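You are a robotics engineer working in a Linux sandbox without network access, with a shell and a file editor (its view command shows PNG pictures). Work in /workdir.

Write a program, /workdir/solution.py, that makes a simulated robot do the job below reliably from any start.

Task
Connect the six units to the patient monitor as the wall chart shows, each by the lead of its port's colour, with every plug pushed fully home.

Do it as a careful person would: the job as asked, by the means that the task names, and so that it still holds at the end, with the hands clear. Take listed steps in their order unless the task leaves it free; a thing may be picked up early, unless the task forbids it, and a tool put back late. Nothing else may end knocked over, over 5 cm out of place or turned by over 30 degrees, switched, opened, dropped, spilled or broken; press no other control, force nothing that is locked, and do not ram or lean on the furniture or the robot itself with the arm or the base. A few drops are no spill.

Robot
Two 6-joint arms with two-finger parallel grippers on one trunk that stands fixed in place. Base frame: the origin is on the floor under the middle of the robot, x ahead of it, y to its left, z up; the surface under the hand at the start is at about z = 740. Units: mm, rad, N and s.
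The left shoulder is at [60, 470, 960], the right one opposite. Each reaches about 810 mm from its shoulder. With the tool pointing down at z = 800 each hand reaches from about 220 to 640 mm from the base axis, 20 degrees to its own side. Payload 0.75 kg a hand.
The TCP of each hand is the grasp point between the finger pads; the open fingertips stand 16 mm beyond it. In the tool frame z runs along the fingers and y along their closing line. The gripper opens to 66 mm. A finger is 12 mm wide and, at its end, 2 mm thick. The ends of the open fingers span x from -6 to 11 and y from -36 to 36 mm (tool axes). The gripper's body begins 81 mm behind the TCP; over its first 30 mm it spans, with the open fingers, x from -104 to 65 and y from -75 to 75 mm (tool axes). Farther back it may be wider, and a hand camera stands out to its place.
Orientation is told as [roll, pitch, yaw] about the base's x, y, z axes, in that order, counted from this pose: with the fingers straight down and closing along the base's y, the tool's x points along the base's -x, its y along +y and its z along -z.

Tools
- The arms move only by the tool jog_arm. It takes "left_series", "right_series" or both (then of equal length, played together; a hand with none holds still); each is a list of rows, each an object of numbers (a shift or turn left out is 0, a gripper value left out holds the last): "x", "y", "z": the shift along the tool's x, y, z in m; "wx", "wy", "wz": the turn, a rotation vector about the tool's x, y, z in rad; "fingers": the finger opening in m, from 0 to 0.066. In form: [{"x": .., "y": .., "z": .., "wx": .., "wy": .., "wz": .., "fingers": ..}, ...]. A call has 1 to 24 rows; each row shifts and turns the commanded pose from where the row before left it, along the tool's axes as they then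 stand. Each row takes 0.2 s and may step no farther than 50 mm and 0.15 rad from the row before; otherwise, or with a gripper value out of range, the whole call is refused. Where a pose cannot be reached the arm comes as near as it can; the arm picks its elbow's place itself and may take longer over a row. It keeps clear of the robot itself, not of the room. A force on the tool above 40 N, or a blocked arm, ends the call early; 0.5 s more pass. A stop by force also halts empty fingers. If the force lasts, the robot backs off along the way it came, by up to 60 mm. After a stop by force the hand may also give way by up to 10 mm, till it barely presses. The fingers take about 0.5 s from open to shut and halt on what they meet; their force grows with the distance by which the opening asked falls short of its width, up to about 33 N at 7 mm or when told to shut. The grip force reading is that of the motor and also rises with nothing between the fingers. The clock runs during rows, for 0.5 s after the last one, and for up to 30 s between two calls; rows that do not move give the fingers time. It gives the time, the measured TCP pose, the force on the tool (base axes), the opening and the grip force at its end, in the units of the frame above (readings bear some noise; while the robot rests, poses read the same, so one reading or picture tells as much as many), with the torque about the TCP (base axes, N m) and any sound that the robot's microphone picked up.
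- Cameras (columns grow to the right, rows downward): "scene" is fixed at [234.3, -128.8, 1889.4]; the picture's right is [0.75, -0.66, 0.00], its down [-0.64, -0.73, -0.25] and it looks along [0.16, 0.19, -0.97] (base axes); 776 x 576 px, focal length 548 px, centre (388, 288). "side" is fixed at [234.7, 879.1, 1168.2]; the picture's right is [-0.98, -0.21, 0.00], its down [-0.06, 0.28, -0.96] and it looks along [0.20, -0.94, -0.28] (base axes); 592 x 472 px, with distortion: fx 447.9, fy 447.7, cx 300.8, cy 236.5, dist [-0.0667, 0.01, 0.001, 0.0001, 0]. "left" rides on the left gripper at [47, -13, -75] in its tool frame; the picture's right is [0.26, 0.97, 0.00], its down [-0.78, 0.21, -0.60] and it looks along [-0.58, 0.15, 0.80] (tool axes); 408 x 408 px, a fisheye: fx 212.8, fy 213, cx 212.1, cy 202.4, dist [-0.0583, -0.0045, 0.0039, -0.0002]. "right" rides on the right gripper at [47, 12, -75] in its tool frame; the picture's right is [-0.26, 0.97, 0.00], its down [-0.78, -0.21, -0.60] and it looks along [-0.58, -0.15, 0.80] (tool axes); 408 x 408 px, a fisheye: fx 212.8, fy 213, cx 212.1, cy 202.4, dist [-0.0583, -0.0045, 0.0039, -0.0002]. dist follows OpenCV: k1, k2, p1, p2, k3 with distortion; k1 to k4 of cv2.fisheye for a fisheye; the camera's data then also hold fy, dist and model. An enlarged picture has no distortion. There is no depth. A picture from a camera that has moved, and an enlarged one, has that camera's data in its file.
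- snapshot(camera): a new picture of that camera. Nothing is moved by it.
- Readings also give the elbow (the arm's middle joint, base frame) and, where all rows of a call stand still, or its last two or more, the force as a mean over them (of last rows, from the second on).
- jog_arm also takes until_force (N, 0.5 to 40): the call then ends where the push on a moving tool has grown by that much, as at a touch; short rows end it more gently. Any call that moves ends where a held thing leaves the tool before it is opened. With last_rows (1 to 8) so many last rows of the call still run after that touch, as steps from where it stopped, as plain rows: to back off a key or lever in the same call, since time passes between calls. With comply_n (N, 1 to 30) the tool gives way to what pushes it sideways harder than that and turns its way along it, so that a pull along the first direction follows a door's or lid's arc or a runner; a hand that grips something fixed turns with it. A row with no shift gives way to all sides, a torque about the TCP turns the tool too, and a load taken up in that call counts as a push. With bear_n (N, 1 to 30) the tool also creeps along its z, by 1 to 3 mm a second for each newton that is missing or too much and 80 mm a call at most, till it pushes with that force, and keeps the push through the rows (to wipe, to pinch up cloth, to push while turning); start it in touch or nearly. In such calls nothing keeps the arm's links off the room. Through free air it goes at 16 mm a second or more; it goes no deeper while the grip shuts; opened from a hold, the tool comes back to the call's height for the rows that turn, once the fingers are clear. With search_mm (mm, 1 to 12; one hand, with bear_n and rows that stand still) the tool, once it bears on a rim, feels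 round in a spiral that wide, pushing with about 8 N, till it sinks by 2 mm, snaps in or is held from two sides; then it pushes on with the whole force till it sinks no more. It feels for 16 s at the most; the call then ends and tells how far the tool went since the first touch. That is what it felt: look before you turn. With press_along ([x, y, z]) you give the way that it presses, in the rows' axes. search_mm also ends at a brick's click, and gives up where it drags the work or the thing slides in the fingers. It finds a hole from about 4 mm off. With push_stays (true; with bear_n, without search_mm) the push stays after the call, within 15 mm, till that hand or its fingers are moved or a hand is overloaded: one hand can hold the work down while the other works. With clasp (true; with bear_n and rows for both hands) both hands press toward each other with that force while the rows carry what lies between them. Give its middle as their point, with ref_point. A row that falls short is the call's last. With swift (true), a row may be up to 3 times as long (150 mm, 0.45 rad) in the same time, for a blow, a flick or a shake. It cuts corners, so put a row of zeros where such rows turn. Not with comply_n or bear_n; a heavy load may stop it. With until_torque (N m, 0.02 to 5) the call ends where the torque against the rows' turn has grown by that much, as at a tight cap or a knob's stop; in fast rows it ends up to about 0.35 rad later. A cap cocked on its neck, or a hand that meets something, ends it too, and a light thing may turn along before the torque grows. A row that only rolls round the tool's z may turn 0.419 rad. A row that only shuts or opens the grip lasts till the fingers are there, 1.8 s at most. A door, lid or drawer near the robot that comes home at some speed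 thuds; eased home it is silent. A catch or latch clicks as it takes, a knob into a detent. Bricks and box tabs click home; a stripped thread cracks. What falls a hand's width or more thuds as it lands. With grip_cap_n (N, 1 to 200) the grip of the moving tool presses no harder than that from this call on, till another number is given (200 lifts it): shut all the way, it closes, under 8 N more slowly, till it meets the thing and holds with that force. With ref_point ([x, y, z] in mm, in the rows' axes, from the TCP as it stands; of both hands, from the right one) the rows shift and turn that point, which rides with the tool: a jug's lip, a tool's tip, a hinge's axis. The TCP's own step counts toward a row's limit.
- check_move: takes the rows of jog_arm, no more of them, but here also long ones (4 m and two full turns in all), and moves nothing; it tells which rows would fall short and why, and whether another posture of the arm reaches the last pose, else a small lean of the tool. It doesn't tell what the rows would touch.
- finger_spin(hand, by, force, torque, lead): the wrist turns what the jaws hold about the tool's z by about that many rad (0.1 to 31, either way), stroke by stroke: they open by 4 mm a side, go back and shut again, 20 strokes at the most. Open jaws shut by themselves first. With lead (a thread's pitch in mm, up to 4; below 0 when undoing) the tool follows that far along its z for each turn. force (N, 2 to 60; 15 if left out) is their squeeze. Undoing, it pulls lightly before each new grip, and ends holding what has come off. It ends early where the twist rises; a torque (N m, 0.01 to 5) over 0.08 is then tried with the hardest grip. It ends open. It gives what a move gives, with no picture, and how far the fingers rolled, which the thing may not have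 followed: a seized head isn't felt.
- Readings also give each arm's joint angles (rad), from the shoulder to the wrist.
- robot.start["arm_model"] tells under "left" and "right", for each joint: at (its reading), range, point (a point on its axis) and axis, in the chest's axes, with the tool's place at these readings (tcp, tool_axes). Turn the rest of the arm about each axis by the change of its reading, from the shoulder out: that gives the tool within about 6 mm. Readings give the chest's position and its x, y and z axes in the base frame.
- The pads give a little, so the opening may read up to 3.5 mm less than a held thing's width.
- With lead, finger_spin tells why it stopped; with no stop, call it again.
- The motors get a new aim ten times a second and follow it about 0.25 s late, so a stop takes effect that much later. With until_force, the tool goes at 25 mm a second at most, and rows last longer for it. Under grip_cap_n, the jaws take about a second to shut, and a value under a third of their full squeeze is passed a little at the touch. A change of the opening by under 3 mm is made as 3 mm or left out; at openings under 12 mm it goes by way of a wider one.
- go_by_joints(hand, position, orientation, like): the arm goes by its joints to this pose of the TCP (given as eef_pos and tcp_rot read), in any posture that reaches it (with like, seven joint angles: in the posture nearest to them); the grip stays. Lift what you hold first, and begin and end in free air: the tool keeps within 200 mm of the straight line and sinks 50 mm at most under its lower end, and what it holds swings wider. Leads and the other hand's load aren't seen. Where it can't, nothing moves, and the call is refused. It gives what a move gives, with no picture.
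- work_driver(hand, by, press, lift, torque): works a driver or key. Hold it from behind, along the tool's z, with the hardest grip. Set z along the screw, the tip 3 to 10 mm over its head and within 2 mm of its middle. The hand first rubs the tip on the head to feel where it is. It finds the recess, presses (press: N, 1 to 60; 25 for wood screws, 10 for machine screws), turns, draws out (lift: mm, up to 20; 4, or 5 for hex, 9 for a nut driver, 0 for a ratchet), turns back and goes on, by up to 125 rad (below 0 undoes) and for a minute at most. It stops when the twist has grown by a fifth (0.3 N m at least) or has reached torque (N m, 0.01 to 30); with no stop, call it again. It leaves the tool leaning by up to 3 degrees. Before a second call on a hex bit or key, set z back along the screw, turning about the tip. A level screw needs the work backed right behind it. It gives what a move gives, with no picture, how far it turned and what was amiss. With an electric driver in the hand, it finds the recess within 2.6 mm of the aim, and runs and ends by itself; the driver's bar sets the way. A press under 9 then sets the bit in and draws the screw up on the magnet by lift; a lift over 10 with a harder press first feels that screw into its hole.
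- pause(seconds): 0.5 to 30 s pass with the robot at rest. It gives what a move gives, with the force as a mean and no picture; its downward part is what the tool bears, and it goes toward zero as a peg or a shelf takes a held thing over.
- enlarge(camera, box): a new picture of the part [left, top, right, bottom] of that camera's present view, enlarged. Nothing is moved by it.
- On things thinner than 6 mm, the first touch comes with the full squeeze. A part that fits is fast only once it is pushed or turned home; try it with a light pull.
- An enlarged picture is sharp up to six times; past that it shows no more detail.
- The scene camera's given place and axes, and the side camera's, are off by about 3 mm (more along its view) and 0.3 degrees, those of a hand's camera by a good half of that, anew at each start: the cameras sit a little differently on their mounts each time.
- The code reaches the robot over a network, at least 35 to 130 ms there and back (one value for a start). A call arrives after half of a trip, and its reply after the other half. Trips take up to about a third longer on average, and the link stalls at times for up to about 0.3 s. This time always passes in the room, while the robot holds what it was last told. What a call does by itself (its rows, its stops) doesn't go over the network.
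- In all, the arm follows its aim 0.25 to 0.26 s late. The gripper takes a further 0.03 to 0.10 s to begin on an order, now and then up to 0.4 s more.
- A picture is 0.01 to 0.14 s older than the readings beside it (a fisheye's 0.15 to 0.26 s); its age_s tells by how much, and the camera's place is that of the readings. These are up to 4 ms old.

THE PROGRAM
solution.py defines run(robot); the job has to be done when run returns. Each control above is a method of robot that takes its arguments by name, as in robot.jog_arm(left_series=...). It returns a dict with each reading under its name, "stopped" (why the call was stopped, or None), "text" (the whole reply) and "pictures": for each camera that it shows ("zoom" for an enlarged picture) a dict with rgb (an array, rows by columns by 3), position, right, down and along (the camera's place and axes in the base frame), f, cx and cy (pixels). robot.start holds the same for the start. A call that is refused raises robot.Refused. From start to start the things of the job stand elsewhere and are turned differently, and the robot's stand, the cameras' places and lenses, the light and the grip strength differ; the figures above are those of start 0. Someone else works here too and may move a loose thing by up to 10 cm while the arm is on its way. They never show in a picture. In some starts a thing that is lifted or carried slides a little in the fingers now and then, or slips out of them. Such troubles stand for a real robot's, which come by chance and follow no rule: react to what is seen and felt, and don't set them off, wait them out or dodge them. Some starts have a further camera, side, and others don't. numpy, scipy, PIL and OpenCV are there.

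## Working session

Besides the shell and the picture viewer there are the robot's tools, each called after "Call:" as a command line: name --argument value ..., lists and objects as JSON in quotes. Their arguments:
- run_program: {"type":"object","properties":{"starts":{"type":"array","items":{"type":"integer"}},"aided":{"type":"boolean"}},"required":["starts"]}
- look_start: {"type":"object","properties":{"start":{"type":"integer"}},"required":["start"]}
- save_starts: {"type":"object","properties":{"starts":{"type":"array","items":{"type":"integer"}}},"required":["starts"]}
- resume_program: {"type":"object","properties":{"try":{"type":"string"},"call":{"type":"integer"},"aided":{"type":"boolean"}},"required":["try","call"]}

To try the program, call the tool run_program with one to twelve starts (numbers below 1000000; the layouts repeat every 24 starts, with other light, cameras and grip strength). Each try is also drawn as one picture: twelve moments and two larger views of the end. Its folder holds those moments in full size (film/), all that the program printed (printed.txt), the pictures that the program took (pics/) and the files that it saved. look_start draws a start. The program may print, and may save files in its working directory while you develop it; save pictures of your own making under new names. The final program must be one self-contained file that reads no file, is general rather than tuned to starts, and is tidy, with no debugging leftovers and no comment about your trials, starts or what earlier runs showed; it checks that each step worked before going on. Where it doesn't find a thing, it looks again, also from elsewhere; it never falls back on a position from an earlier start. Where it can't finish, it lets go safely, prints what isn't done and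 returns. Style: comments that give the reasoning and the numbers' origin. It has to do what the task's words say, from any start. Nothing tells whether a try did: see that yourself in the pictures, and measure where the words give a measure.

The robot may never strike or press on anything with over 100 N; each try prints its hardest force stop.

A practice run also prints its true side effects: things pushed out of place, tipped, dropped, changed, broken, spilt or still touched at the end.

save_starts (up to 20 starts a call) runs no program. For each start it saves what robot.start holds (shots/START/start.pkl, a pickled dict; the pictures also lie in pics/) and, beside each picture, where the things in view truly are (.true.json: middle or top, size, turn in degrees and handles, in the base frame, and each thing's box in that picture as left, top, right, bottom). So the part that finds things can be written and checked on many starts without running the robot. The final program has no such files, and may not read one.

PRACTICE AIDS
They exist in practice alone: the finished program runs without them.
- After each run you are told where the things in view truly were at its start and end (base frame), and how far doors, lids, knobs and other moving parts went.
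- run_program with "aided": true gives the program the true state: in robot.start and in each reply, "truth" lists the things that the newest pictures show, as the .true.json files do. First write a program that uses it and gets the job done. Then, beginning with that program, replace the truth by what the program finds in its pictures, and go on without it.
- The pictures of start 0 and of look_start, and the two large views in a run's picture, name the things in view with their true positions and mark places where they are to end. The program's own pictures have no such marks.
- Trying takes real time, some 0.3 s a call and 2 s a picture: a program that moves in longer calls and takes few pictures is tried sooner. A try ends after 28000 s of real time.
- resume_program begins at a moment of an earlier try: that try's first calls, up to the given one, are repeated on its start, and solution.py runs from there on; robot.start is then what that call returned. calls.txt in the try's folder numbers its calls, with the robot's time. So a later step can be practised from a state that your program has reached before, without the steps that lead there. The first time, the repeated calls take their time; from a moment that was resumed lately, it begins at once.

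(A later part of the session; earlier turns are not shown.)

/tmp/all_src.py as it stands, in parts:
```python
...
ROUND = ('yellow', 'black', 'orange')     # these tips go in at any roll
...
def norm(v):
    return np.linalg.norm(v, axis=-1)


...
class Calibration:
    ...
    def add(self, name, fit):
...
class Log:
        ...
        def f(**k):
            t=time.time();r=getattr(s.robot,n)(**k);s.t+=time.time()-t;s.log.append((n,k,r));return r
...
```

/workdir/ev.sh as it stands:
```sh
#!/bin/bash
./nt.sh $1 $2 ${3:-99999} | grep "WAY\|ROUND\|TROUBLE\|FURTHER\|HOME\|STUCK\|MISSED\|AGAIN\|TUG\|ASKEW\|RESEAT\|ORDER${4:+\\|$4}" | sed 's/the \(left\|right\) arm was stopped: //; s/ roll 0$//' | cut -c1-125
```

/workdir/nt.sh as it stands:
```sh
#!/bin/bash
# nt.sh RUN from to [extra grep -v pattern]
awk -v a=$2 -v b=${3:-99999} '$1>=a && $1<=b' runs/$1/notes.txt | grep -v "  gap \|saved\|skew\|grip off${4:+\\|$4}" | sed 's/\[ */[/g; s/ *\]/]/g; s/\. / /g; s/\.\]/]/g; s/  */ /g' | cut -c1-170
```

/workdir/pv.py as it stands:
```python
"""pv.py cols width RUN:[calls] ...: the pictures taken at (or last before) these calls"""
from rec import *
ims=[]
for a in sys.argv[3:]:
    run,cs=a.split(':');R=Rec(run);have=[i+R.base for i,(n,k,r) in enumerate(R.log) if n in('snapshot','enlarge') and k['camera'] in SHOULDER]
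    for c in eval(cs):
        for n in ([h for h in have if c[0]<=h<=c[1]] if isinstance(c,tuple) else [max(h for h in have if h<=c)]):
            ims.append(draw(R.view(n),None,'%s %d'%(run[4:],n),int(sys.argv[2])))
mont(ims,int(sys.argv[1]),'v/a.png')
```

View /workdir/v/a.png

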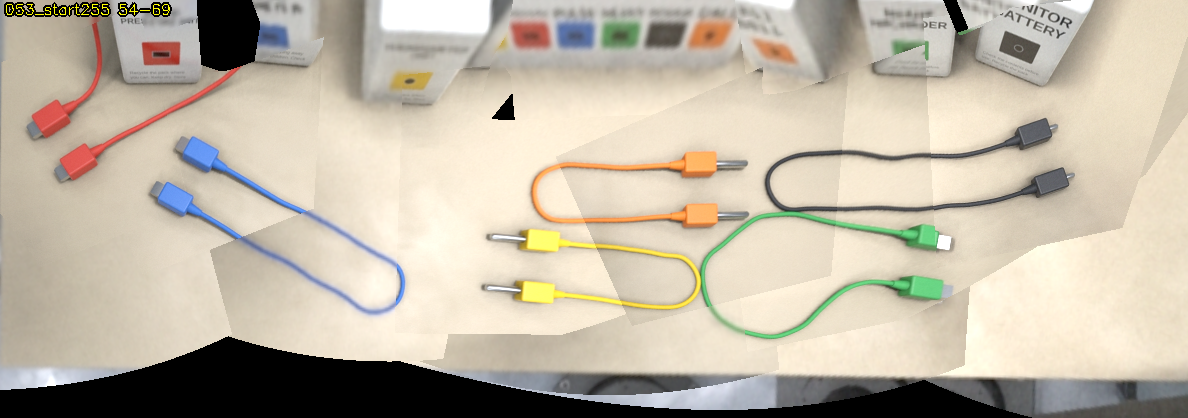

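```bash
cd /workdir && cat > t86.py <<'E'
import glob,re,numpy as np
for d in sorted(glob.glob('runs/04[0-7]_*'))+sorted(glob.glob('runs/053_*')):
    try: L=[l.rstrip() for l in open(d+'/notes.txt')]
    except: continue
    seen=set()
    for i,l in enumerate(L):
        m=re.match(r'(\d+) (WAY|ROUND) (\w+) (monitor|red|blue|green|black|yellow|orange) \[([^\]]*)\]',l)
        if not m or m.group(3) in seen: continue
        c=m.group(3);seen.add(c);n=int(m.group(1));p=np.array(m.group(5).split(),float)
        fl=[np.array(eval(x[x.index('['):]),float) for x in L[:i] if re.match(r'\d+ +fit '+c,x) and n-12<=int(x.split()[0])<=n and float(x.split()[4])>.7]
        o=[f for f in fl if np.linalg.norm(f[:2]-p[:2])>15]
        if not o: continue
        o=o[-1];u=lambda a:np.array([np.cos(np.radians(a[5])),np.sin(np.radians(a[5]))])
        if np.linalg.norm(o[:2]-p[:2])<100 and u(o)@u(p)>0: continue
        e=u(o)+u(p);e/=np.linalg.norm(e);dd=(p-o)[:2];left=e[0]*dd[1]-e[1]*dd[0]
        wantleft=(m.group(4)=='monitor')==(c in('orange','green','black'))
        rounds=sum(1 for x in L[i:] if re.match(r'\d+ (WAY|ROUND|TUG) '+c,x));tr=sum(1 for x in L[i:] if 'TROUBLE' in x and c in x)
        print(d[5:],'L%d'%(int(d.split('start')[1])%24),c,m.group(4),'dot %.2f along %.0f left %.0f'%(u(o)@u(p),e@dd,left),'OK' if (left>0)==wantleft else 'WRONG',rounds,tr)
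E
python3 t86.py | sort -k2,2 -k3,3
```

```text
041_start85 L13 green monitor dot 0.54 along 100 left 135 OK 8 3
043_start133 L13 green monitor dot 0.91 along -133 left -93 WRONG 37 2
046_start157 L13 green monitor dot 0.57 along 102 left 142 OK 14 3
047_start205 L13 green monitor dot 0.47 along 102 left 151 OK 2 0
053_start253 L13 green monitor dot 0.56 along 99 left 139 OK 3 0
046_start157 L13 orange monitor dot -1.00 along -26 left 203 OK 2 0
040_start62 L14 green monitor dot 0.89 along 94 left 84 OK 3 0
046_start158 L14 yellow monitor dot -0.57 along -49 left -216 OK 2 0
047_start206 L14 yellow monitor dot -0.77 along -54 left -233 OK 2 0
053_start254 L14 yellow monitor dot -0.97 along -15 left -123 OK 3 0
042_start111 L15 red monitor dot 0.95 along -109 left -100 OK 2 0
046_start159 L15 red monitor dot 0.91 along -86 left -148 OK 3 1
047_start207 L15 red monitor dot 0.98 along -108 left -101 OK 2 0
047_start231 L15 red monitor dot 0.98 along -7 left 123 WRONG 9 0
053_start255 L15 red monitor dot 0.99 along 29 left 149 WRONG 28 15
046_start161 L17 blue blue dot 0.90 along 82 left -86 WRONG 5 2
053_start233 L17 blue monitor dot 0.52 along -56 left -221 OK 3 0
053_start257 L17 blue monitor dot 0.48 along -56 left -224 OK 3 0
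043_start137 L17 green monitor dot 0.74 along 22 left 99 OK 5 0
047_start209 L17 green monitor dot 0.88 along -48 left -142 WRONG 9 5
053_start233 L17 green monitor dot 0.87 along -45 left -145 WRONG 4 18
053_start257 L17 green monitor dot 0.87 along -44 left -144 WRONG 4 2
046_start161 L17 orange monitor dot 0.22 along -8 left 166 OK 2 0
046_start146 L2 yellow monitor dot -0.79 along 85 left -199 OK 2 0
046_start170 L2 yellow monitor dot -0.85 along 74 left -202 OK 2 0
047_start194 L2 yellow monitor dot -0.87 along 74 left -208 OK 3 0
053_start242 L2 yellow monitor dot -0.93 along 50 left -224 OK 2 0
040_start68 L20 black monitor dot 0.94 along 31 left 101 OK 2 0
046_start166 L22 orange monitor dot -0.54 along 15 left 256 OK 2 0
046_start190 L22 orange monitor dot -0.82 along 31 left 277 OK 2 0
047_start214 L22 orange monitor dot 0.07 along -5 left 216 OK 2 0
053_start238 L22 orange monitor dot -0.81 along 21 left 274 OK 2 0
041_start95 L23 red monitor dot 0.99 along -118 left 101 WRONG 10 4
046_start167 L23 red monitor dot 0.80 along -123 left -97 OK 8 12
041_start95 L23 yellow yellow dot 0.75 along 8 left 121 OK 2 0
047_start222 L6 black monitor dot 0.93 along -91 left 178 OK 4 0
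047_start222 L6 green monitor dot -0.02 along -7 left -293 WRONG 12 4
046_start150 L6 orange monitor dot -1.00 along -3 left 316 OK 3 0
047_start198 L6 orange monitor dot -0.45 along 77 left 147 OK 4 1
047_start222 L6 orange monitor dot -0.73 along 69 left 187 OK 3 0
053_start246 L6 orange monitor dot -0.77 along 6 left 274 OK 2 0
053_start270 L6 orange monitor dot -0.97 along 100 left 191 OK 4 0
047_start198 L6 yellow yellow dot 0.89 along -1 left -103 WRONG 3 2
047_start222 L6 yellow monitor dot 0.28 along -12 left 186 WRONG 2 0
040_start57 L9 blue monitor dot 0.89 along -41 left -104 OK 10 4
046_start153 L9 orange monitor dot -0.96 along -50 left 216 OK 2 0
047_start201 L9 orange monitor dot -0.95 along -48 left 217 OK 2 0
053_start249 L9 orange monitor dot -0.69 along -38 left 218 OK 2 0
053_start273 L9 orange monitor dot -0.94 along -49 left 209 OK 2 0
```

```bash
cd /workdir && cat > t87.py <<'E'
import glob,re,numpy as np
for d in sorted(glob.glob('runs/04[0-7]_*'))+sorted(glob.glob('runs/05[3-9]_*')):
    try: L=[l.rstrip() for l in open(d+'/notes.txt')]
    except: continue
    for c in ('red','blue','green'):
        s=''
        for l in L:
            m=re.match(r'(\d+) (WAY|ROUND) '+c+r' (\w+) \[([^\]]*)\]',l)
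            if m:
                r=float(m.group(4).split()[3]);s+=' '+('%s%s%.0f'%(m.group(2)[0],m.group(3)[0],r) if abs(r)>25 else m.group(2)[0].lower()+m.group(3)[0])
            elif re.match(r'\d+ TUG '+c,l): s+=' T'
            elif re.match(r'\d+ (HOME|STUCK) '+c,l): s+='!'
        if re.search(r'R\w-?([6-9]\d|1\d\d)',s): print(d[5:],'L%d'%(int(d.split('start')[1])%24),c,s[:150])
E
python3 t87.py | sort -k2,2 -k3,3; ./ev.sh 053_start249 0 1060
```

```text
041_start85 L13 green  ro Rm-69 Rm-68 T wm! rg Rg92 rg rg!
043_start133 L13 green  ro Rm-64 Rm-36 Rm-40! T Rg-57 Rg90 T Rg30 Rg-38 Rg-69 T Rg86 Rg87 Rg85 Rg87 Rg87 wg Rg88 Rg-87 Rg-89 Rg90 Rg84 Rg85 wg Rg89 Rg86 Rg87 Rg87 Rg86 Rg93 
046_start157 L13 green  ro Rm-64 Wm-58 Rm-62 Rm-65 Rm-65 Rm-69 Rm-67 Rm-63 Wm-55 Rm-60 T Rm-56 Rm-53! wg!
046_start159 L15 blue  wm T Rm-64 wm T T T T
047_start231 L15 red  ro wm! Rr-89 Rr90 Rr91 Rr89 Rr96 Rr81 Rr88 rr!
053_start255 L15 red  ro wm! Rr-31 Rr-48 T wr Rr90 Rr93 Rr88 Rr92 Rr90 Rr88 Rr92 Rr91 Rr91 Rr89 Rr90 Rr91 Rr92 Rr-86 Rr90 T Rr93 Rr84 Rr81 Rr91 T Rr-56 Rr81
040_start64 L16 green  Rm75 wm! wg!
047_start209 L17 blue  Rb-87 Rb-90 Rb86 Rb100 Rb87 T rb T rb T rb! rm rm rm!
041_start89 L17 green  ro wm! Rg92 Rg-84 T Wg82 T wg!
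043_start137 L17 green  ro wm! Rg87 wg Rg70 wg!
047_start209 L17 green  ro rm! T T T T Rg91 Rg93 Rg90 wg!
041_start74 L2 green  wm Rm62 wm wm T wm! rg!
046_start170 L2 green  wm! T T Rg89 wg!
053_start242 L2 green  wm! T Rg91 Rg88 Rg-90 Wg50 wg!
041_start75 L3 blue  rm! Rb75 Rb72 T Wb42!
046_start147 L3 green  wm! Rg89 wg!
047_start198 L6 blue  rb! wm wm! Rm-78 T T wm wm wm!
053_start246 L6 blue  Rm94 rm! wb!
046_start150 L6 green  ro rm Wm-36 Wm-30 T Wm-36! Rg94 Rg-77 Rg-76 wg Rg85 rg rg T wg Rg90 Rg84 rg Rg88 Rg85 rg!
047_start222 L6 green  ro rm rm T rm T T Rm70 Rm89 T Rm-78 T Rm-31
041_start81 L9 blue  rb! Rm89 Rm-90 Rm91 Rm82 T Rm89 T T Rm-47 rm!
043_start129 L9 blue  rb! T rm wm Rm-90 Rm90 Rm91 Rm90 rm!
046_start153 L9 blue  rm rm Wm-39! Rb90 Rb93 T rb T Rb84 Rb90 Rb89 Rb89 Rb90 Rb89 wb Rb90 Rb90 Rb96 Rb95 Rb58 Rb93 Wb39 Wb48 T Wb32!
047_start201 L9 blue  Rm93 Rm92 Rm90 Rm93 Rm93 Rm89 Rm90 Rm89 Rm88 Rm93 Rm95 Rm-84 Rm96 Rm90 Rm83 Rm73 T Rm45 wm T Rm90 T Rm94
053_start249 L9 red  rm! rr T wr T Wr-68 wr Rr90 Rr80 Rr57 wr T wr T
93 ROUND orange aloft [419 -16 747 -3 -0 -64] right [0 0 12 6] [466 -260 -78]
232 ORDER ('orange', 'blue', 'yellow', 'red', 'black', 'green')
239 WAY orange monitor [456 -35 747 -0 1 59] right [45 0 0 1] 
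268 HOME orange monitor [33.3 0.7 -1.7]
276 WAY orange orange [453 -254 748 -5 6 -61] right [35 0 0 1] 
310 HOME orange orange [37.1 4.4 -3.1]
332 ROUND blue monitor [356 257 748 2 -1 99] left [20 0 0 6] [425 57 39] 
358 WAY blue monitor [450 83 748 1 0 24] right [45 0 0 1] 
384 HOME blue monitor [10.8 0.8 -0.2]
394 WAY blue blue [326 190 742 -8 11 75] left [25 0 0 1] 
396 WAY blue blue [324 191 747 -0 4 79] left [25 0 0 1] 
420 HOME blue blue [10 -0.3 -0.6]
428 WAY yellow monitor [324 19 746 -2 -1 106] right [45 0 0 1] 
460 HOME yellow monitor [32.3 1.4 0]
473 ROUND yellow yellow [279 8 745 -0 -1 104] left [0 0 12 6] [300 74 64] pivot
511 HOME yellow yellow [33.4 -0.7 -2.9]
525 ROUND red monitor [257 217 748 0 1 107] left [0 0 12 6] [286 222 87] pivot
560 HOME red monitor [9.6 -0.3 0.1]
575 ROUND red red [211 204 747 -3 0 102] left [0 0 28 6] [296 252 82] pivot
576 TROUBLE out of reach
632 TROUBLE no loose red plug was found
648 TUG red [172 199 747 0 0 -70] [216 175 747 0 0 -70] left [30 1 -20 2] [357 182 747 0 0 -70]
677 WAY red red [381 178 745 7 2 93] left [45 0 0 1] 
701 TROUBLE something lies under the fingers
719 TUG red [381 178 745 7 2 93] [378 135 747 0 0 90] left [20 0 0 2] [393 57 747 0 0 90]
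748 WAY red red [408 103 746 -68 5 81] left [45 0 23 1] 
751 WAY red red [406 102 748 0 2 83] left [35 0 0 1] 
755 ROUND red red [413 102 763 90 13 72] left [20 0 -90 6] [296 232 92] 
757 TROUBLE the red plug is no longer where it was
775 TROUBLE the red lead cannot be taken by its cable
859 ROUND red red [419 120 746 80 -2 76] left [20 0 -90 6] [356 291 96] 
863 TROUBLE the red plug is no longer where it was
880 TROUBLE the red lead cannot be taken by its cable
941 ROUND red red [420 120 743 57 -1 75] left [-25 1 -57 6] [297 280 95] 
944 TROUBLE the red plug is no longer where it was
959 TROUBLE the red lead cannot be taken by its cable
1014 WAY red red [421 119 746 4 -1 75] left [35 0 0 1] 
1033 TROUBLE the red port of the red unit was not seen
1036 FURTHER stopped in row 5 (left hand): the force on the tool passed its limit at 40 N (the readings are from after the st
1039 FURTHER stopped in row 6 (left hand): the force on the tool passed its limit at 44 N (the readings are from after the st
1043 FURTHER stopped in row 4 (left hand): the force on the tool passed its limit at 48 N (the readings are from after the st
1057 TUG red [421 119 746 4 -1 75] [445 50 747 0 0 100] left [0 0 -12 2] [386 39 747 0 0 100]
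1060 TROUBLE stopped in row 4 (left hand): the force on the tool passed its limit at 52 N (the readings are from after the st
```

```bash
cd /workdir && ./nt.sh 053_start249 561 760 "push\|port "; ./nt.sh 053_start273 555 640 "push\|port "; OMP_NUM_THREADS=1 python3 pv.py 4 380 "053_start249:[570,575,600,650,668,679,682,690,694,701,722,745]"
```

```text
568 fit red 49 0.00 [258, 141, 758, 6, -4, 163]
569 fit red 43 0.00 [480, -10, 743, 0, -3, -61]
569 fit red 41 0.00 [420, 36, 769, 3, 2, 173]
570 fit red 19 0.00 [478, -12, 743, 6, 1, -51]
570 fit red 35 0.00 [423, 39, 740, 1, -1, -4]
570 fit red 29 0.00 [380, 33, 750, 7, -4, -179]
572 fit red 32 0.00 [359, 51, 749, 0, -4, 0]
572 fit red 34 0.00 [334, 34, 745, -1, 1, 173]
575 fit red 130 1.00 [211, 204, 747, -3, 0, 102]
575 ROUND red red [211 204 747 -3 0 102] left [0 0 28 6] [296 252 82] pivot
576 TROUBLE the left arm was stopped: out of reach
593 fit red 13 0.00 [267, 87, 748, 0, 1, -129]
595 fit red 51 0.00 [267, 29, 745, -6, 2, -152]
595 fit red 37 0.00 [303, 46, 768, 0, -1, 30]
595 fit red 47 0.00 [274, 103, 742, -1, -7, 70]
599 fit red 44 0.00 [267, 93, 746, 6, 0, -119]
600 fit red 26 0.00 [356, 45, 743, 0, 0, 8]
600 fit red 31 0.00 [260, 23, 739, 0, 1, -179]
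600 fit red 29 0.00 [305, 42, 769, 1, 1, 33]
602 fit red 28 0.00 [268, 33, 752, 1, 0, -173]
602 fit red 38 0.00 [304, 37, 759, -1, -8, 28]
602 fit red 28 0.00 [334, 29, 739, -1, -2, -20]
605 fit red 35 0.00 [254, 145, 768, 0, -1, 163]
606 fit red 46 0.00 [263, 30, 747, 0, -6, 177]
606 fit red 30 0.00 [300, 28, 749, 1, 5, 36]
606 fit red 38 0.00 [324, 36, 748, -1, -3, -4]
607 fit red 21 0.00 [234, 168, 758, 2, -2, 136]
608 fit red 55 0.00 [265, 35, 755, 0, -6, 178]
608 fit red 42 0.00 [325, 38, 749, -1, -5, -6]
608 fit red 49 0.11 [300, 33, 744, 68, 2, 22]
609 fit red 22 0.00 [229, 165, 739, 2, 0, 135]
609 fit red 14 0.00 [264, 62, 752, -3, -3, -109]
612 fit red 36 0.00 [266, 131, 747, 1, 2, 148]
616 fit red 49 0.00 [462, 12, 762, 0, 8, -64]
617 fit red 37 0.00 [355, 58, 749, -3, 2, 5]
617 fit red 29 0.00 [273, 30, 749, 2, 2, -174]
617 fit red 9 0.00 [275, 113, 750, 1, 2, 79]
618 fit red 11 0.00 [338, 43, 738, -1, -2, 1]
618 fit red 19 0.00 [280, 31, 740, 3, -1, -167]
619 fit red 5 0.00 [343, 50, 747, 0, -1, -176]
619 fit red 27 0.00 [277, 29, 737, 4, -1, -169]
620 fit red 30 0.00 [286, 35, 750, 2, 1, -152]
624 fit red 32 0.00 [324, 38, 745, 0, 2, -136]
624 fit red 47 0.00 [274, 33, 748, -7, 3, 169]
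624 fit red 34 0.00 [403, 66, 738, 0, 6, -3]
625 fit red 28 0.00 [368, 55, 755, 0, 3, 9]
625 fit red 34 0.00 [325, 38, 746, 0, 2, -136]
625 fit red 42 0.00 [278, 28, 758, -3, 2, 168]
626 fit red 34 0.00 [330, 34, 756, 0, 2, -136]
626 fit red 43 0.00 [278, 28, 758, -4, 2, 168]
626 fit red 26 0.00 [374, 70, 738, -1, 1, -8]
627 fit red 36 0.00 [294, 34, 754, 0, 1, -153]
627 fit red 34 0.00 [329, 34, 756, 0, 2, -136]
627 fit red 35 0.00 [403, 60, 747, 0, 1, -7]
628 fit red 29 0.00 [352, 61, 742, 0, -1, -161]
628 fit red 35 0.00 [403, 66, 738, 0, 1, -7]
628 fit red 8 0.00 [435, 42, 754, 0, 2, -57]
632 TROUBLE no loose red plug was found
648 TUG red [172 199 747 0 0 -70] [216 175 747 0 0 -70] left [30 1 -20 2] [357 182 747 0 0 -70]
656 cable 6.3
677 fit red 105 0.92 [381, 178, 745, 7, 2, 93]
677 WAY red red [381 178 745 7 2 93] left [45 0 0 1] 
680 standoff 95 0.99 [0.7 1.8 2.2 -6.8 -2.7 1.2] [379 179 747 0 -0 94]
680 beside 1.02
682 near 1 0.01 [-0 0.2 0.1 0 0 0] [379.3 179 746.9 0 -0.7 94.1]
691 STEPWISE None [-5.3 -0.7 -4.5 -0.3 -0.2 0.4]
701 STEPWISE 19.0 [-4.9 -1 -4.4 0.1 -0.3 -0]
701 TROUBLE something lies under the fingers
719 TUG red [381 178 745 7 2 93] [378 135 747 0 0 90] left [20 0 0 2] [393 57 747 0 0 90]
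726 cable 5.2
748 fit red 106 0.95 [408, 103, 746, -68, 5, 81]
748 WAY red red [408 103 746 -68 5 81] left [45 0 23 1] 
751 standoff 66 0.67 [-1.2 -1.2 2.5 67.9 -3.1 -1.8] [406 102 748 0 2 83]
751 WAY red red [406 102 748 0 2 83] left [35 0 0 1] 
755 standoff 56 0.73 [-0.1 -6.6 15.3 90.4 11.6 -11.3] [413 102 763 90 13 72]
755 ROUND red red [413 102 763 90 13 72] left [20 0 -90 6] [296 232 92] 
757 standoff 14 0.19 [3.6 -1.8 -1.3 -0.1 -11.6 24.4] [413 105 761 92 -11 60]
757 TROUBLE the red plug is no longer where it was
558 HOME red monitor [10.1 -0.1 0] roll 0
567 fit red 7 0.00 [255, 141, 743, 2, -2, 172]
568 fit red 50 0.00 [475, 3, 753, -2, 0, -71]
568 fit red 34 0.00 [422, 47, 735, 1, -4, -7]
568 fit red 34 0.00 [467, 17, 760, 1, 3, 104]
569 fit red 53 0.00 [482, -4, 744, -2, -2, -71]
569 fit red 34 0.00 [422, 47, 735, 1, -4, -7]
569 fit red 33 0.00 [349, 56, 745, 1, 0, 172]
571 fit red 32 0.00 [282, 42, 755, 0, -4, -148]
571 fit red 36 0.00 [278, 72, 752, 2, -4, -115]
571 fit red 37 0.00 [340, 44, 757, 0, -3, -3]
574 fit red 94 0.98 [211, 205, 747, -2, 0, 103]
574 ROUND red red [211 205 747 -2 -0 103] left [0 0 28 6] [279 187 83] pivot
575 TROUBLE the left arm was stopped: out of reach
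591 fit red 74 0.96 [211, 204, 746, 0, 1, 104]
591 ROUND red red [211 204 746 -0 1 104] left [0 0 28 6] [279 186 84] pivot
594 standoff 94 0.93 [0 -0.6 1.7 -1.6 1.9 0.2] [212 204 748 -2 3 104]
594 beside 0.11
596 near 121 1.00 [-0.4 0 0.6 1.3 -0.7 -0] [211.9 203.4 748.2 -0.6 2.3 104.3]
599 shut 20.0 of 21.1 6.5
606 pivoted 17.8 3.2 [-0.3 -0.9 -0.9 0.1 0.2 -0]
608 in hand 104 0.95 [2.4 0.1 0.6 0.2 -0 0.2] 16.7
611 in hand 101 0.91 [0.2 0.1 -0 -0 -0 0.4] 16.7
627 HOME red red [10.7 0.6 -0.9] roll 0
637 fit black 118 0.99 [429, -313, 748, -3, -1, -86]
637 fit black 113 0.97 [475, -317, 749, -3, -1, -96]
637 ROUND black monitor [475 -317 749 -3 -1 -96] right [20 0 0 6] [475 -317 -76] pivot
640 standoff 100 0.97 [1.5 1.1 -0.4 3.7 1.3 0.3] [476 -319 749 0 0 -96]
640 beside 0.07
```

View /workdir/v/a.png

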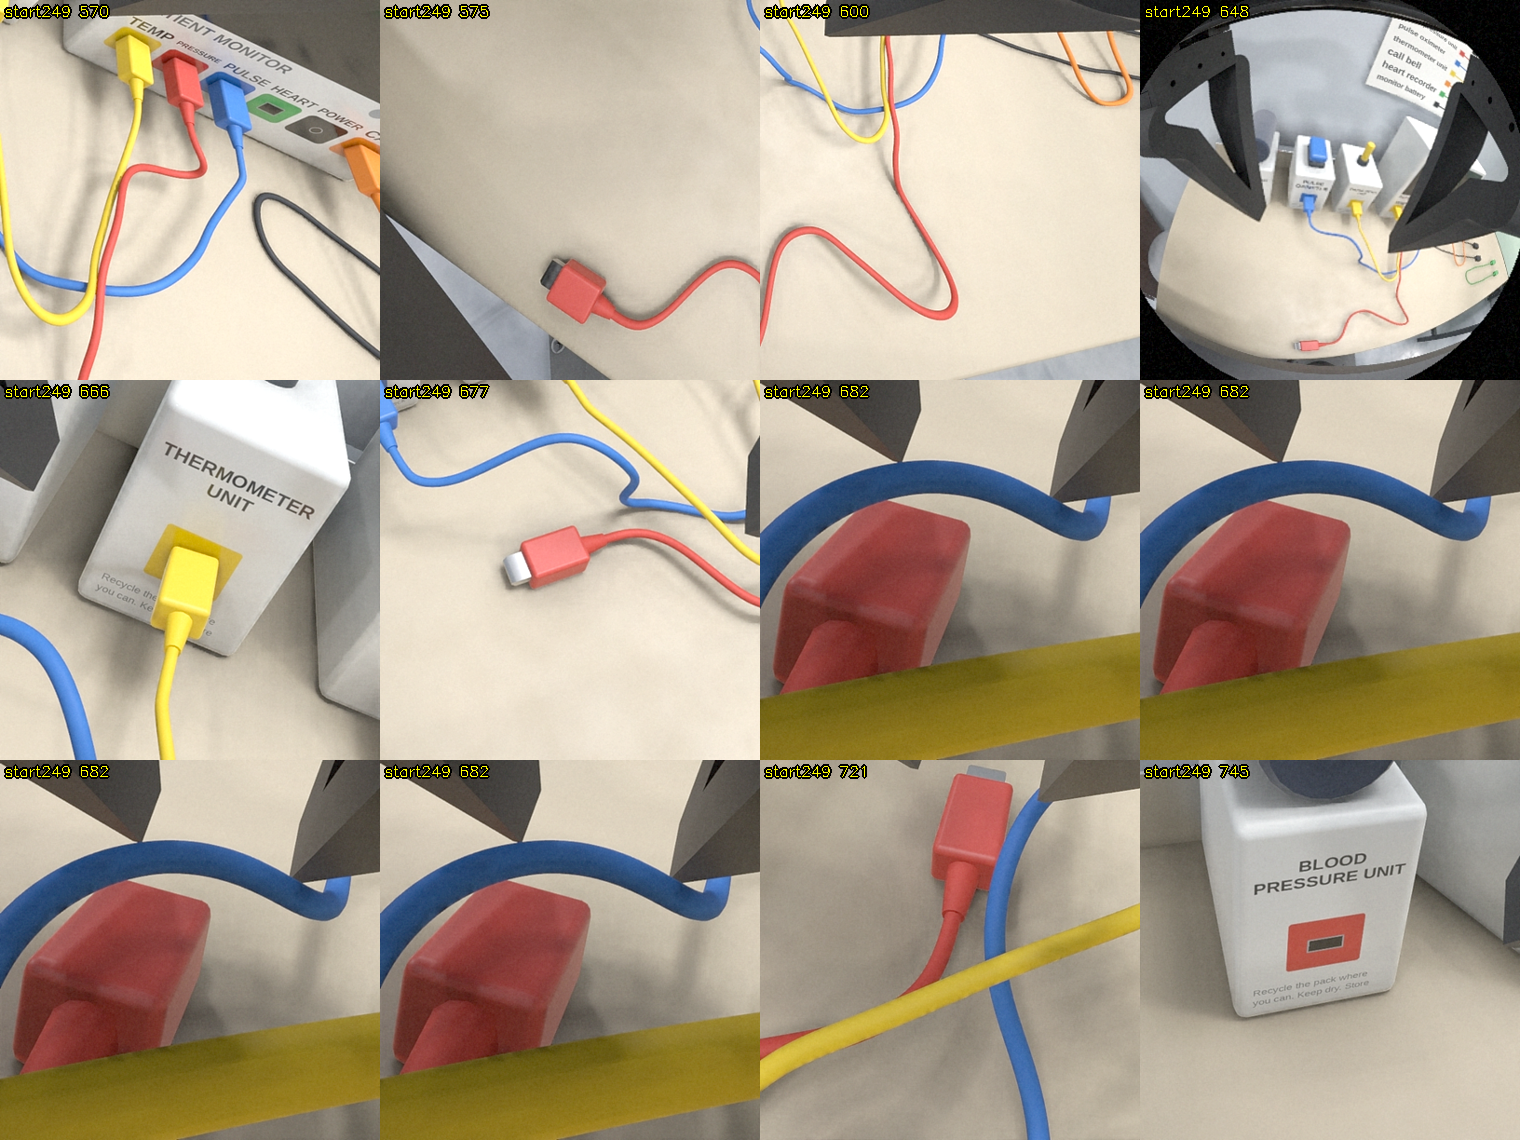

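```bash
cd /workdir && cat src/m3_arm.py
```

```text
from m2_vision import *

# ---------------------------------------------------------------- driving an arm
# The joints are springs with friction. Fitted to command minus reading over many postures: the sag for each
# N m of weight, and the play that friction adds either way (a fixed part, and one for each N m), all in rad.
SAG = np.array([0, 2.2, 2., 12, 5, 0]) / 1e3
PLAY = np.array([2., 3.5, 4.5, 3, 3.5, 3.7]) / 1e3
PLAY_PER_TORQUE = np.array([0, 1.25, 1.2, 0, 0, 0]) / 1e3


class Trouble(Exception):
    """A step did not work; the job goes on by another way."""


class Arm:
    """One arm. q and pose are true values: the readings plus the joints' zero errors (offsets)."""
    gains = np.ones(3)  # of its camera's red, green and blue
    snapped = False     # whether a plug was heard to snap in since the last push began

    def __init__(self, robot, hand):
        self.robot, self.hand, self.side = robot, hand, np.sign(SHOULDER[hand][1])
        self.offsets = np.zeros(6)
        self.read(robot.start)
        self.given_mount = self.mount = inv(self.pose) @ camera_pose(robot.start['pictures'][hand])
        self.lens = robot.start['pictures'][hand]
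        self.aim = self.readings.copy()  # the command, as joint readings
        self.slack = np.zeros(6)         # where each joint stands within its play
        self.held = None                 # the pose of a held plug in the tool frame

    @property
    def q(self):
        return self.readings + self.offsets

    @property
    def pose(self):
        return forward(self.hand, self.q)

    def read(self, reply):
        """The pose reading is finer than the joint readings, which only settle the wrist's posture."""
        h = self.hand
        pose = frame(Rotation.from_euler('xyz', reply[h + '_tcp_rot']).as_matrix() @ DOWN, reply[h + '_eef_pos'])
        q = np.array(reply[h + '_joint angles'])[[0, 1, 3, 4, 5, 6]] * SENSE[h]
        scale = np.array([1, 1, 1, 300, 300, 300])
        J = jacobian(h, q) * scale[:, None]
        self.readings = q + np.linalg.solve(J.T @ J + 900 * np.eye(6), J.T @ (scale * offset(forward(h, q), pose)))
        self.opening = reply[h + '_grip_width']
        self.force = np.array(reply.get(h + '_mean force', reply[h + '_ft_force']), float)
        self.reply = reply

    def give(self, q):
        torque = weight_torque(self.hand, q)
        return -SAG * torque, .9 * (PLAY + PLAY_PER_TORQUE * np.abs(torque))

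    def send(self, aims, rest=1, fingers=None, **options):
        """Runs through joint commands as rows, then rests. Fingers close on the way, but open only at its end."""
        aims = list(aims) + [aims[-1] if len(aims) else self.aim] * rest
        while aims:
            # A call that ends with a straight wrist lets its two roll joints wander, so none is cut there.
            count = len(aims) if len(aims) <= 24 else max(range(16, 25), key=lambda n: min(abs(aims[n - 1][4]), .3))
            rows = []
            for aim in aims[:count]:
                step = offset(forward(self.hand, self.aim), forward(self.hand, aim)) / [1e3, 1e3, 1e3, 1, 1, 1]
                rows.append(dict(zip(('x', 'y', 'z', 'wx', 'wy', 'wz'), step.round(7).tolist())))
                play = self.give(aim)[1]
                self.slack, self.aim = np.clip(self.slack + aim - self.aim, -play, play), aim
            if fingers is not None:
                for row in rows[0 if fingers < self.opening else max(0, len(aims) - rest):]:
                    row['fingers'] = fingers / 1e3
            aims = aims[count:]
            self.move(self.robot.jog_arm, not aims, **{self.hand + '_series': rows}, **options)

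    def steps(self, aims, stride):
        """The joint path through aims, cut into rows of at most stride mm and 0.13 rad."""
        path = [self.aim]
        for aim in aims:
            start = path[-1]
            for n in itertools.count(int(np.abs(aim - start).max() / .2) + 1):
                qs = np.linspace(start, aim, n + 1)
                R, tcp = links(self.hand, qs)[2:]
                if norm(np.diff(tcp, axis=0)).max() < stride and norm(np.diff(R, axis=0)).max() < .1:
                    break
            path += list(qs[1:])
        return path[1:]

    def swing(self, route, stride=44, **options):
        """Goes through free air by straight stretches in joint space."""
        aims, last = [], self.q
        for q in route:
            sag, play = self.give(q)
            aims.append(q - self.offsets + sag + play * np.clip((q - last) / .02, -1, 1))
            last = q
        self.send(self.steps(aims, stride), **options)

    def follow(self, q, poses):
        """Postures along straight lines from the posture q through the poses; None where the arm cannot follow."""
        path = [q]
        for T in poses:
            start = forward(self.hand, path[-1])
            d = offset(start, T)
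            n = int(max(norm(d[:3]) / 15, norm(d[3:]) / .08)) + 1
            for i in range(n):
                path.append(nearest(self.hand, nudge(start, d * (i + 1) / n), path[-1]))
                if path[-1] is None or not self.within(path[-1], .03):
                    return None
        return path[1:]

    def aims_to(self, T):
        """Commands that go straight to T. They keep the present lead over the arm, and take up the play of each
        joint that has to turn back, so that the tool does not drift sideways while that joint sticks."""
        aims, last, slack, path = [], self.q, self.slack, self.follow(self.q, [T])
        if path is None:
            raise Trouble(f'the {self.hand} arm cannot follow a line')
        lead = self.aim - self.q - self.give(self.q)[0] - slack
        for q in path:
            sag, play = self.give(q)
            slack = slack + (play * np.sign(q - last) - slack) * ramp(np.abs(q - last), .0008, .002)
            aims.append(q + lead + sag + slack)
            last = q
        return aims

    def glide(self, T, stride=16, **options):
        self.send(self.steps(self.aims_to(T), stride), **options)

    def creep(self, T):
        """A short move to T. Rows scatter by a millimetre or two; an absolute command hardly does."""
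        self.command(self.aims_to(T)[-1])

    def grip(self, opening, force=200):
        self.send([], rest=4, fingers=opening, grip_cap_n=force)

    def command(self, aim):
        """Sets the joints' command outright, after which it is known exactly."""
        T, play = forward(self.hand, aim), self.give(aim)[1]
        angles = Rotation.from_matrix(T[:3, :3] @ DOWN).as_euler('xyz')
        self.slack, self.aim = np.clip(self.slack + aim - self.aim, -play, play), aim
        self.move(self.robot.go_by_joints, hand=self.hand, position=T[:3, 3].tolist(), orientation=angles.tolist(),
                  like=np.insert(aim * SENSE[self.hand], 2, 0).tolist())

    def relax(self):
        """Takes the command back to where the arm is, so that it stops pushing and will not spring forward."""
        self.command(self.readings + self.give(self.q)[0])
        self.slack = np.zeros(6)

    def move(self, control, last=True, **arguments):
        """Where the wrist passes straight, the robot may turn its two roll joints otherwise than planned. That does no
        harm so long as their command is known again at the end of the last call."""
        try:
            self.read(control(**arguments))
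        except self.robot.Refused as refusal:
            raise Trouble(f'a move of the {self.hand} arm was refused: {refusal}') from None
        self.snapped |= 'heard: snap' in self.reply['text']
        short = any('out of reach' in key for key in self.reply)
        options = [self.readings + wrap(q - self.readings) for q in postures(self.hand, forward(self.hand, self.aim))]
        self.aim = min([self.aim] + options, key=lambda q: norm(q - self.readings))
        if self.reply['stopped'] or short or last and np.abs(self.aim - self.readings).max() > .6:
            self.aim = self.readings.copy()
            raise Trouble(f'the {self.hand} arm was stopped: {self.reply["stopped"] or "out of reach"}')

    def within(self, q, margin=.1):
        """The shoulder's range limits the reach at table height, so it is used almost to its end."""
        readings, margins = q - self.offsets, margin * np.array([1, .4, 1, 1, 1, 1])
        return ((readings > LOW + margins) & (readings < HIGH - margins)).all(-1)

    def postures(self, T):
        options = (wrap(q - self.offsets) + self.offsets for q in postures(self.hand, T))
        return [q for q in options if self.within(q)]

    def view(self, point=None, radius=40):
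        """The whole fisheye picture, or an enlarged one of radius mm round a point."""
        if point is None:
            return View(self.robot.snapshot(camera=self.hand)['pictures'][self.hand], self)
        # The enlargement is a flat picture that takes in all of the box, so the box is found from its corners.
        lens = View(self.lens, self)
        middle = apply(inv(lens.pose), point)
        reach = radius * norm(middle) / middle[2]
        corners = middle + reach * np.array([[-1, -1, 0], [-1, 1, 0], [1, -1, 0], [1, 1, 0]])
        corners = lens.project(apply(lens.pose, corners))
        width = int(lens.size.min())
        half = int(np.clip(np.abs(corners - corners.mean(0)).mean(), width / 12, width / 4))
        u, v = np.clip(corners.mean(0), half + width / 9, width * 8 / 9 - half).astype(int).tolist()
        reply = self.robot.enlarge(camera=self.hand, box=[u - half, v - half, u + half, v + half])
        return View(reply['pictures']['zoom'], self)


class Push:
    """A straight push: takes a frame of the tool (its nose) along the x axis of the frame line."""
    SOFTNESS = np.array([14., 3, 4, 14, 6, 14]) / 1e3  # rad that each joint gives to a N m
    WAIST_LEAD = .095                                  # at 0.12 rad the robot takes the arm for blocked

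    def __init__(self, arm, nose, line):
        self.arm, self.nose, self.line = arm, nose, line
        self.lead, arm.snapped = arm.aim - arm.q, False

    @property
    def point(self):
        return (self.arm.pose @ self.nose)[:3, 3]

    @property
    def tip(self):
        return apply(inv(self.line), self.point)

    def pose(self, depth):
        return along(self.line, depth) @ inv(self.nose)

    def posture(self, depth):
        q = nearest(self.arm.hand, self.pose(depth), self.arm.q)
        if q is None:
            raise Trouble(f'the {self.arm.hand} arm cannot reach so far')
        return q

    def line_up(self, gaps):
        """In even steps forward the joints' friction stays the same, and the lead that it takes can be learnt."""
        self.arm.glide(self.pose(-gaps[0]))
        self.arm.creep(self.pose(-gaps[1]))
        self.lead = self.arm.aim - self.arm.q
        for gap in gaps[2:]:
            self.arm.command(self.posture(-gap) + self.lead)
            self.lead += .5 * (self.arm.aim - self.arm.q - self.lead)
            note('   gap', gap, self.tip.round(1))  # DEV

    def step(self, length, force, slant=0., down=0.):
        """Goes on by length, pressing with force, slant times as much to the left and down N; gives the way made.

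        The waist is twenty times softer than the arm is along its reach, so a command straight ahead would press
        away from the shoulder. Each joint is therefore led by what it gives under the force. What the waist may
        not take of it is made up along the reach.
        """
        depth, point = self.tip[0], self.point
        points, axes, _, _ = links(self.arm.hand, self.arm.q)
        give = self.SOFTNESS[:, None] * np.cross(axes, point - points) * force / 1e3
        outward = (point - points[0]) * [1, 1, 0]
        straight = give @ level(self.line)[:3, :3] @ [1, slant, 0]
        reaching = give @ outward / (outward @ self.line[:3, 0])
        share = self.WAIST_LEAD / max(abs(straight[0]), self.WAIST_LEAD)
        lead = self.lead + share * straight + (1 - share) * reaching - give[:, 2] * down / force
        self.arm.command(self.posture(depth + length) + lead)
        note('   push', length, force, eul(inv(self.line) @ self.arm.pose @ self.nose).round(1), (self.arm.force @ self.line[:3, :3]).round(), '%.2f' % share, self.arm.opening, *extra(self.arm.reply))  # DEV
        return self.tip[0] - depth

    def strongest(self, slant):
        """The most force that the waist can take if the push may slant by so much."""
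        ahead, aside, _ = np.abs((self.point - SHOULDER[self.arm.hand]) @ level(self.line)[:3, :3])
        return 1e3 * self.WAIST_LEAD / self.SOFTNESS[0] / max(1, aside - slant * ahead)

    def withdraw(self, length):
        self.arm.relax()
        self.arm.glide(self.pose(self.tip[0] - length))
```

```bash
cd /workdir && cat src/m4_room.py | sed -n 1,141p; sed -n '/def free/,/def calibrate/p' src/m5_scene.py
```

```text
from m3_arm import *

# ---------------------------------------------------------------- keeping clear
def box(T, low, high, margin):
    """An obstacle: the box from low to high in the frame T, to be cleared by margin."""
    low, high = np.array(low, float), np.array(high, float)
    return inv(along(T, *(low + high) / 2)), (high - low) / 2, margin


def shell(low, high, spacing=24):
    """Points on the faces of a box."""
    grid = np.array(list(itertools.product(*(np.linspace(a, b, int((b - a) / spacing) + 2) for a, b in zip(low, high)))))
    return grid[(np.isclose(grid, low) | np.isclose(grid, high)).any(1)]


# The hand in the tool frame, from side views of it: sections through a finger (z, the two ends in x, thickness),
# and the finger rail, the motor, the camera, and the housing that stands out on the other side.
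FINGER_SECTIONS = np.array([[16, 0, 10, 2], [0, -5, 13, 9], [-18, -12, 17, 17], [-37, -20, 24, 26], [-48, -27, 30, 29],
                            [-76, -20, 20, 29]], float)
HAND_POINTS = np.vstack([shell([-20, -79, -105], [20, 79, -75]), shell([-36, -32, -150], [33, 32, -90]),
                         shell([44, -25, -92], [66, 25, -72]),
                         [[x, y, z] for y in (-25, 0, 25)
                          for x, z in ((-102, -94), (-113, -116), (-73, -137), (-66, -112), (-84, -103), (-93, -128))]])
ARM_RADIUS = 36.


def hand_points(opening):
    z = np.r_[16:-40:-9, -48, -62]
    near, far, thick = (np.interp(-z, -FINGER_SECTIONS[:, 0], column) for column in FINGER_SECTIONS[:, 1:].T)
    fingers = [np.c_[x, side * (opening / 2 + y), z] for x in (near, far) for y in (0 * thick, thick) for side in (-1, 1)]
    return np.vstack(fingers + [HAND_POINTS])


def clearance(arm, qs, boxes, opening, held=None, share=1):
    """For each posture, how many mm the arm (and a held plug's points) keeps beyond a share of the boxes' margins."""
    joints, _, R, tcp = links(arm.hand, np.atleast_2d(qs))
    local = hand_points(opening) if held is None else np.vstack([hand_points(opening), held])
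    hand = local @ R.transpose(0, 2, 1) + tcp[:, None]
    elbow, wrist = joints[:, 2:3], joints[:, 3:4]
    limbs = np.hstack([elbow + np.linspace(0, 1, 8)[:, None] * (wrist - elbow), wrist + 35 * R[:, None, :, 2]])
    points = np.hstack([hand, limbs])
    radii = np.r_[np.zeros(len(local)), np.full(limbs.shape[1], ARM_RADIUS)]
    # The hand must also stay off its own upper arm.
    upper = elbow - SHOULDER[arm.hand]
    lever = hand - SHOULDER[arm.hand]
    foot = np.clip((lever * upper).sum(-1) / (UPPER @ UPPER), 0, 1)
    least = norm(lever - foot[..., None] * upper).min(1) - 75
    middle = (points.min((0, 1)) + points.max((0, 1))) / 2
    extent = np.ptp(points, axis=(0, 1)) / 2 + ARM_RADIUS
    for into, half, margin in boxes:
        if (np.abs(apply(into, middle)) - np.abs(into[:3, :3]) @ extent - half).max() < margin + 30:
            beyond = np.abs(apply(into, points)) - half
            distance = norm(np.maximum(beyond, 0)) + np.minimum(beyond.max(-1), 0)
            least = np.minimum(least, (distance - radii).min(1) - share * margin)
    return np.minimum(least, 30)


def plan(start, goal, free, rng, tries=150):
    """A joint path from start to goal whose postures all pass free(); None if none is found.

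    Two random trees grow towards each other (RRT-connect); the path is then straightened.
    """
    def open_way(a, b):
        qs = np.linspace(a, b, int(norm((b - a) * [3, 3, 3, 1, 1.5, 1]) / .07) + 2)[1:]
        return free(qs[::-4]).all() and free(qs).all()

    if open_way(start, goal):
        return [goal]
    trees = [[start]], [[goal]]
    for i in range(tries):
        grown, other = trees[i % 2], trees[1 - i % 2]
        # Raising the arm is what mostly helps, so the samples lean that way.
        aim = start + rng.uniform(-.1, 1.1) * (goal - start) + rng.normal([0, -.3, -.05, 0, 0, 0], [.2, .25, .25, .4, .4, .4])
        branch = min(grown, key=lambda path: norm(path[-1] - aim))
        aim = branch[-1] + (aim - branch[-1]) * min(1, rng.uniform(.2, 1.5) / norm(aim - branch[-1]))
        if not open_way(branch[-1], aim):
            continue
        grown.append(branch + [aim])
        for rest in sorted(other, key=lambda path: norm(path[-1] - aim))[:2]:
            if open_way(aim, rest[-1]):
                path = (grown[-1] + rest[::-1])[::-1 if i % 2 else 1]
                route, at = [], 0
                while at < len(path) - 1:
                    at = next(k for k in range(len(path) - 1, at, -1) if k == at + 1 or open_way(path[at], path[k]))
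                    route.append(path[at])
                return route
    return None


# ---------------------------------------------------------------- calibration
class Calibration:
    """Finds the joints' zero errors, the cameras' mounts, the table's height and the devices' places together.

    The readings are degrees off, but by constant errors of the joints. Every sighting of an upright device
    whose port lies at a known height constrains these errors, and a least-squares fit over all sightings
    leaves about 0.5 mm.
    """
    # Doubt before any sighting: waist, shoulder, elbow and the three wrist joints, then the camera's mount.
    ARM_DOUBT = np.array([.03, .012, .012, .08, .05, .08, 2.5, 2.5, 2.5, .004, .004, .004])

    def __init__(self, arms):
        self.arms, self.sightings, self.devices, self.table = arms, [], {}, TABLE
        self.cov = spread(*np.tile(self.ARM_DOUBT, len(arms)), 2.)

    def slopes(self, name, arm, q):
        """How the device's pose as seen from posture q changes with each unknown."""
        T, tool = self.devices[name], forward(arm.hand, q)
        first = 12 * len(self.arms)
        a, d = 12 * self.arms.index(arm), first + 1 + 3 * list(self.devices).index(name)
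        J = np.zeros((6, first + 1 + 3 * len(self.devices)))
        J[:, a:a + 6] = -adjoint(inv(T) @ tool) @ jacobian(arm.hand, q)
        J[:, a + 6:a + 12] = -adjoint(inv(T) @ tool @ arm.mount)
        J[2, first] = J[0, d] = J[1, d + 1] = J[5, d + 2] = 1
        return J

    def doubt(self, name, arm, q):
        J = self.slopes(name, arm, q)
        return J @ self.cov @ J.T

    def add(self, name, fit):
        self.sightings.append((name, fit.view, inv(fit.view.pose) @ fit.pose, *fit.evidence()))
        self.devices.setdefault(name, fit.pose)
        first, count = 12 * len(self.arms), len(self.devices)
        prior = np.r_[np.tile(self.ARM_DOUBT, len(self.arms)), 2., np.tile([300, 300, 1], count)] ** -2.
        for _ in range(4):
            for key, T in self.devices.items():
                self.devices[key] = upright([*T[:2, 3], self.table + PORT_HEIGHT], yaw_of(T))
            known = np.concatenate([np.r_[arm.offsets, offset(arm.given_mount, arm.mount)] for arm in self.arms])
            H, g = np.diag(prior), -prior * np.r_[known, self.table - TABLE, np.zeros(3 * count)]
            for key, view, seen, info, pull in self.sightings:
                view.place()
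                J = self.slopes(key, view.arm, view.readings + view.arm.offsets)
                miss = offset(seen, inv(view.pose) @ self.devices[key])
                H, g = H + J.T @ info @ J, g + J.T @ (pull - info @ miss)
            step = np.linalg.solve(H, g)
            for arm, change in zip(self.arms, step[:first].reshape(-1, 12)):
                arm.offsets, arm.mount = arm.offsets + change[:6], nudge(arm.mount, change[6:])
            self.table += step[first]
            for key, (x, y, yaw) in zip(list(self.devices), step[first + 1:].reshape(-1, 3)):
                self.devices[key] = nudge(self.devices[key], np.array([x, y, step[first], 0, 0, yaw]))
        self.cov = np.linalg.inv(H)
    def free(self, arm, margin, ends=(), opening=None, held=None, leeway=0.):
        """A test of postures. The margin shrinks towards the ends of a move, which may lie close to things; a move
        that begins in touch with something may go no deeper."""
        boxes, opening, tcps = self.obstacles(margin), opening or arm.opening, [links(arm.hand, q)[3] for q in ends]
        if ends:
            leeway = max(leeway, 1 - clearance(arm, ends[0], boxes, opening, held, 0)[0])

        def test(qs):
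            share = np.min([np.ones(len(qs))] + [norm(links(arm.hand, qs)[3] - tcp) / 150 for tcp in tcps], 0)
            return arm.within(qs, .03) & (clearance(arm, qs, boxes, opening, held, share) > -leeway)
        return test

    def travel(self, arm, q, margin=25, opening=None):
        self.use(arm)
        for margin in (margin, margin / 3):
            route = plan(arm.q, q, self.free(arm, margin, [arm.q, q], min(arm.opening, opening or OPEN)), self.rng)
            if route:
                return arm.swing(route, rest=3, fingers=opening)
        raise Trouble(f'no free way for the {arm.hand} arm')

    def use(self, arm):
        """One arm at a time is out over the bench."""
        if self.busy not in (None, arm):
            self.travel(self.busy, PARK)
        self.busy = arm

    def arms_for(self, point):
        """The arm on the point's side first; near the middle, the one that is out already."""
        return sorted(self.arms, key=lambda arm: -arm.side * point[1] - 200 * (arm is self.busy))

    def viewpoints(self, arm, target, low, high, count, margin, roll=.3):
        """Postures from which the camera, somewhere in the box low to high, sees the target past the fingers."""
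        options = []
        for _ in range(count):
            towards = np.array([5, 0, 16]) - arm.mount[:3, 3] + self.rng.uniform([0, -12, 0], [18, 12, 0])
            T = sight_pose(arm, self.rng.uniform(low, high), target, towards, self.rng.uniform(-roll, roll))
            options += [q for q in arm.postures(T) if abs(q[4]) > .25]
        options = np.reshape(options, (-1, 6))
        return options[self.free(arm, margin, opening=OPEN)(options)] if len(options) else options

    def calibrate(self, arm, wanted=7):
```

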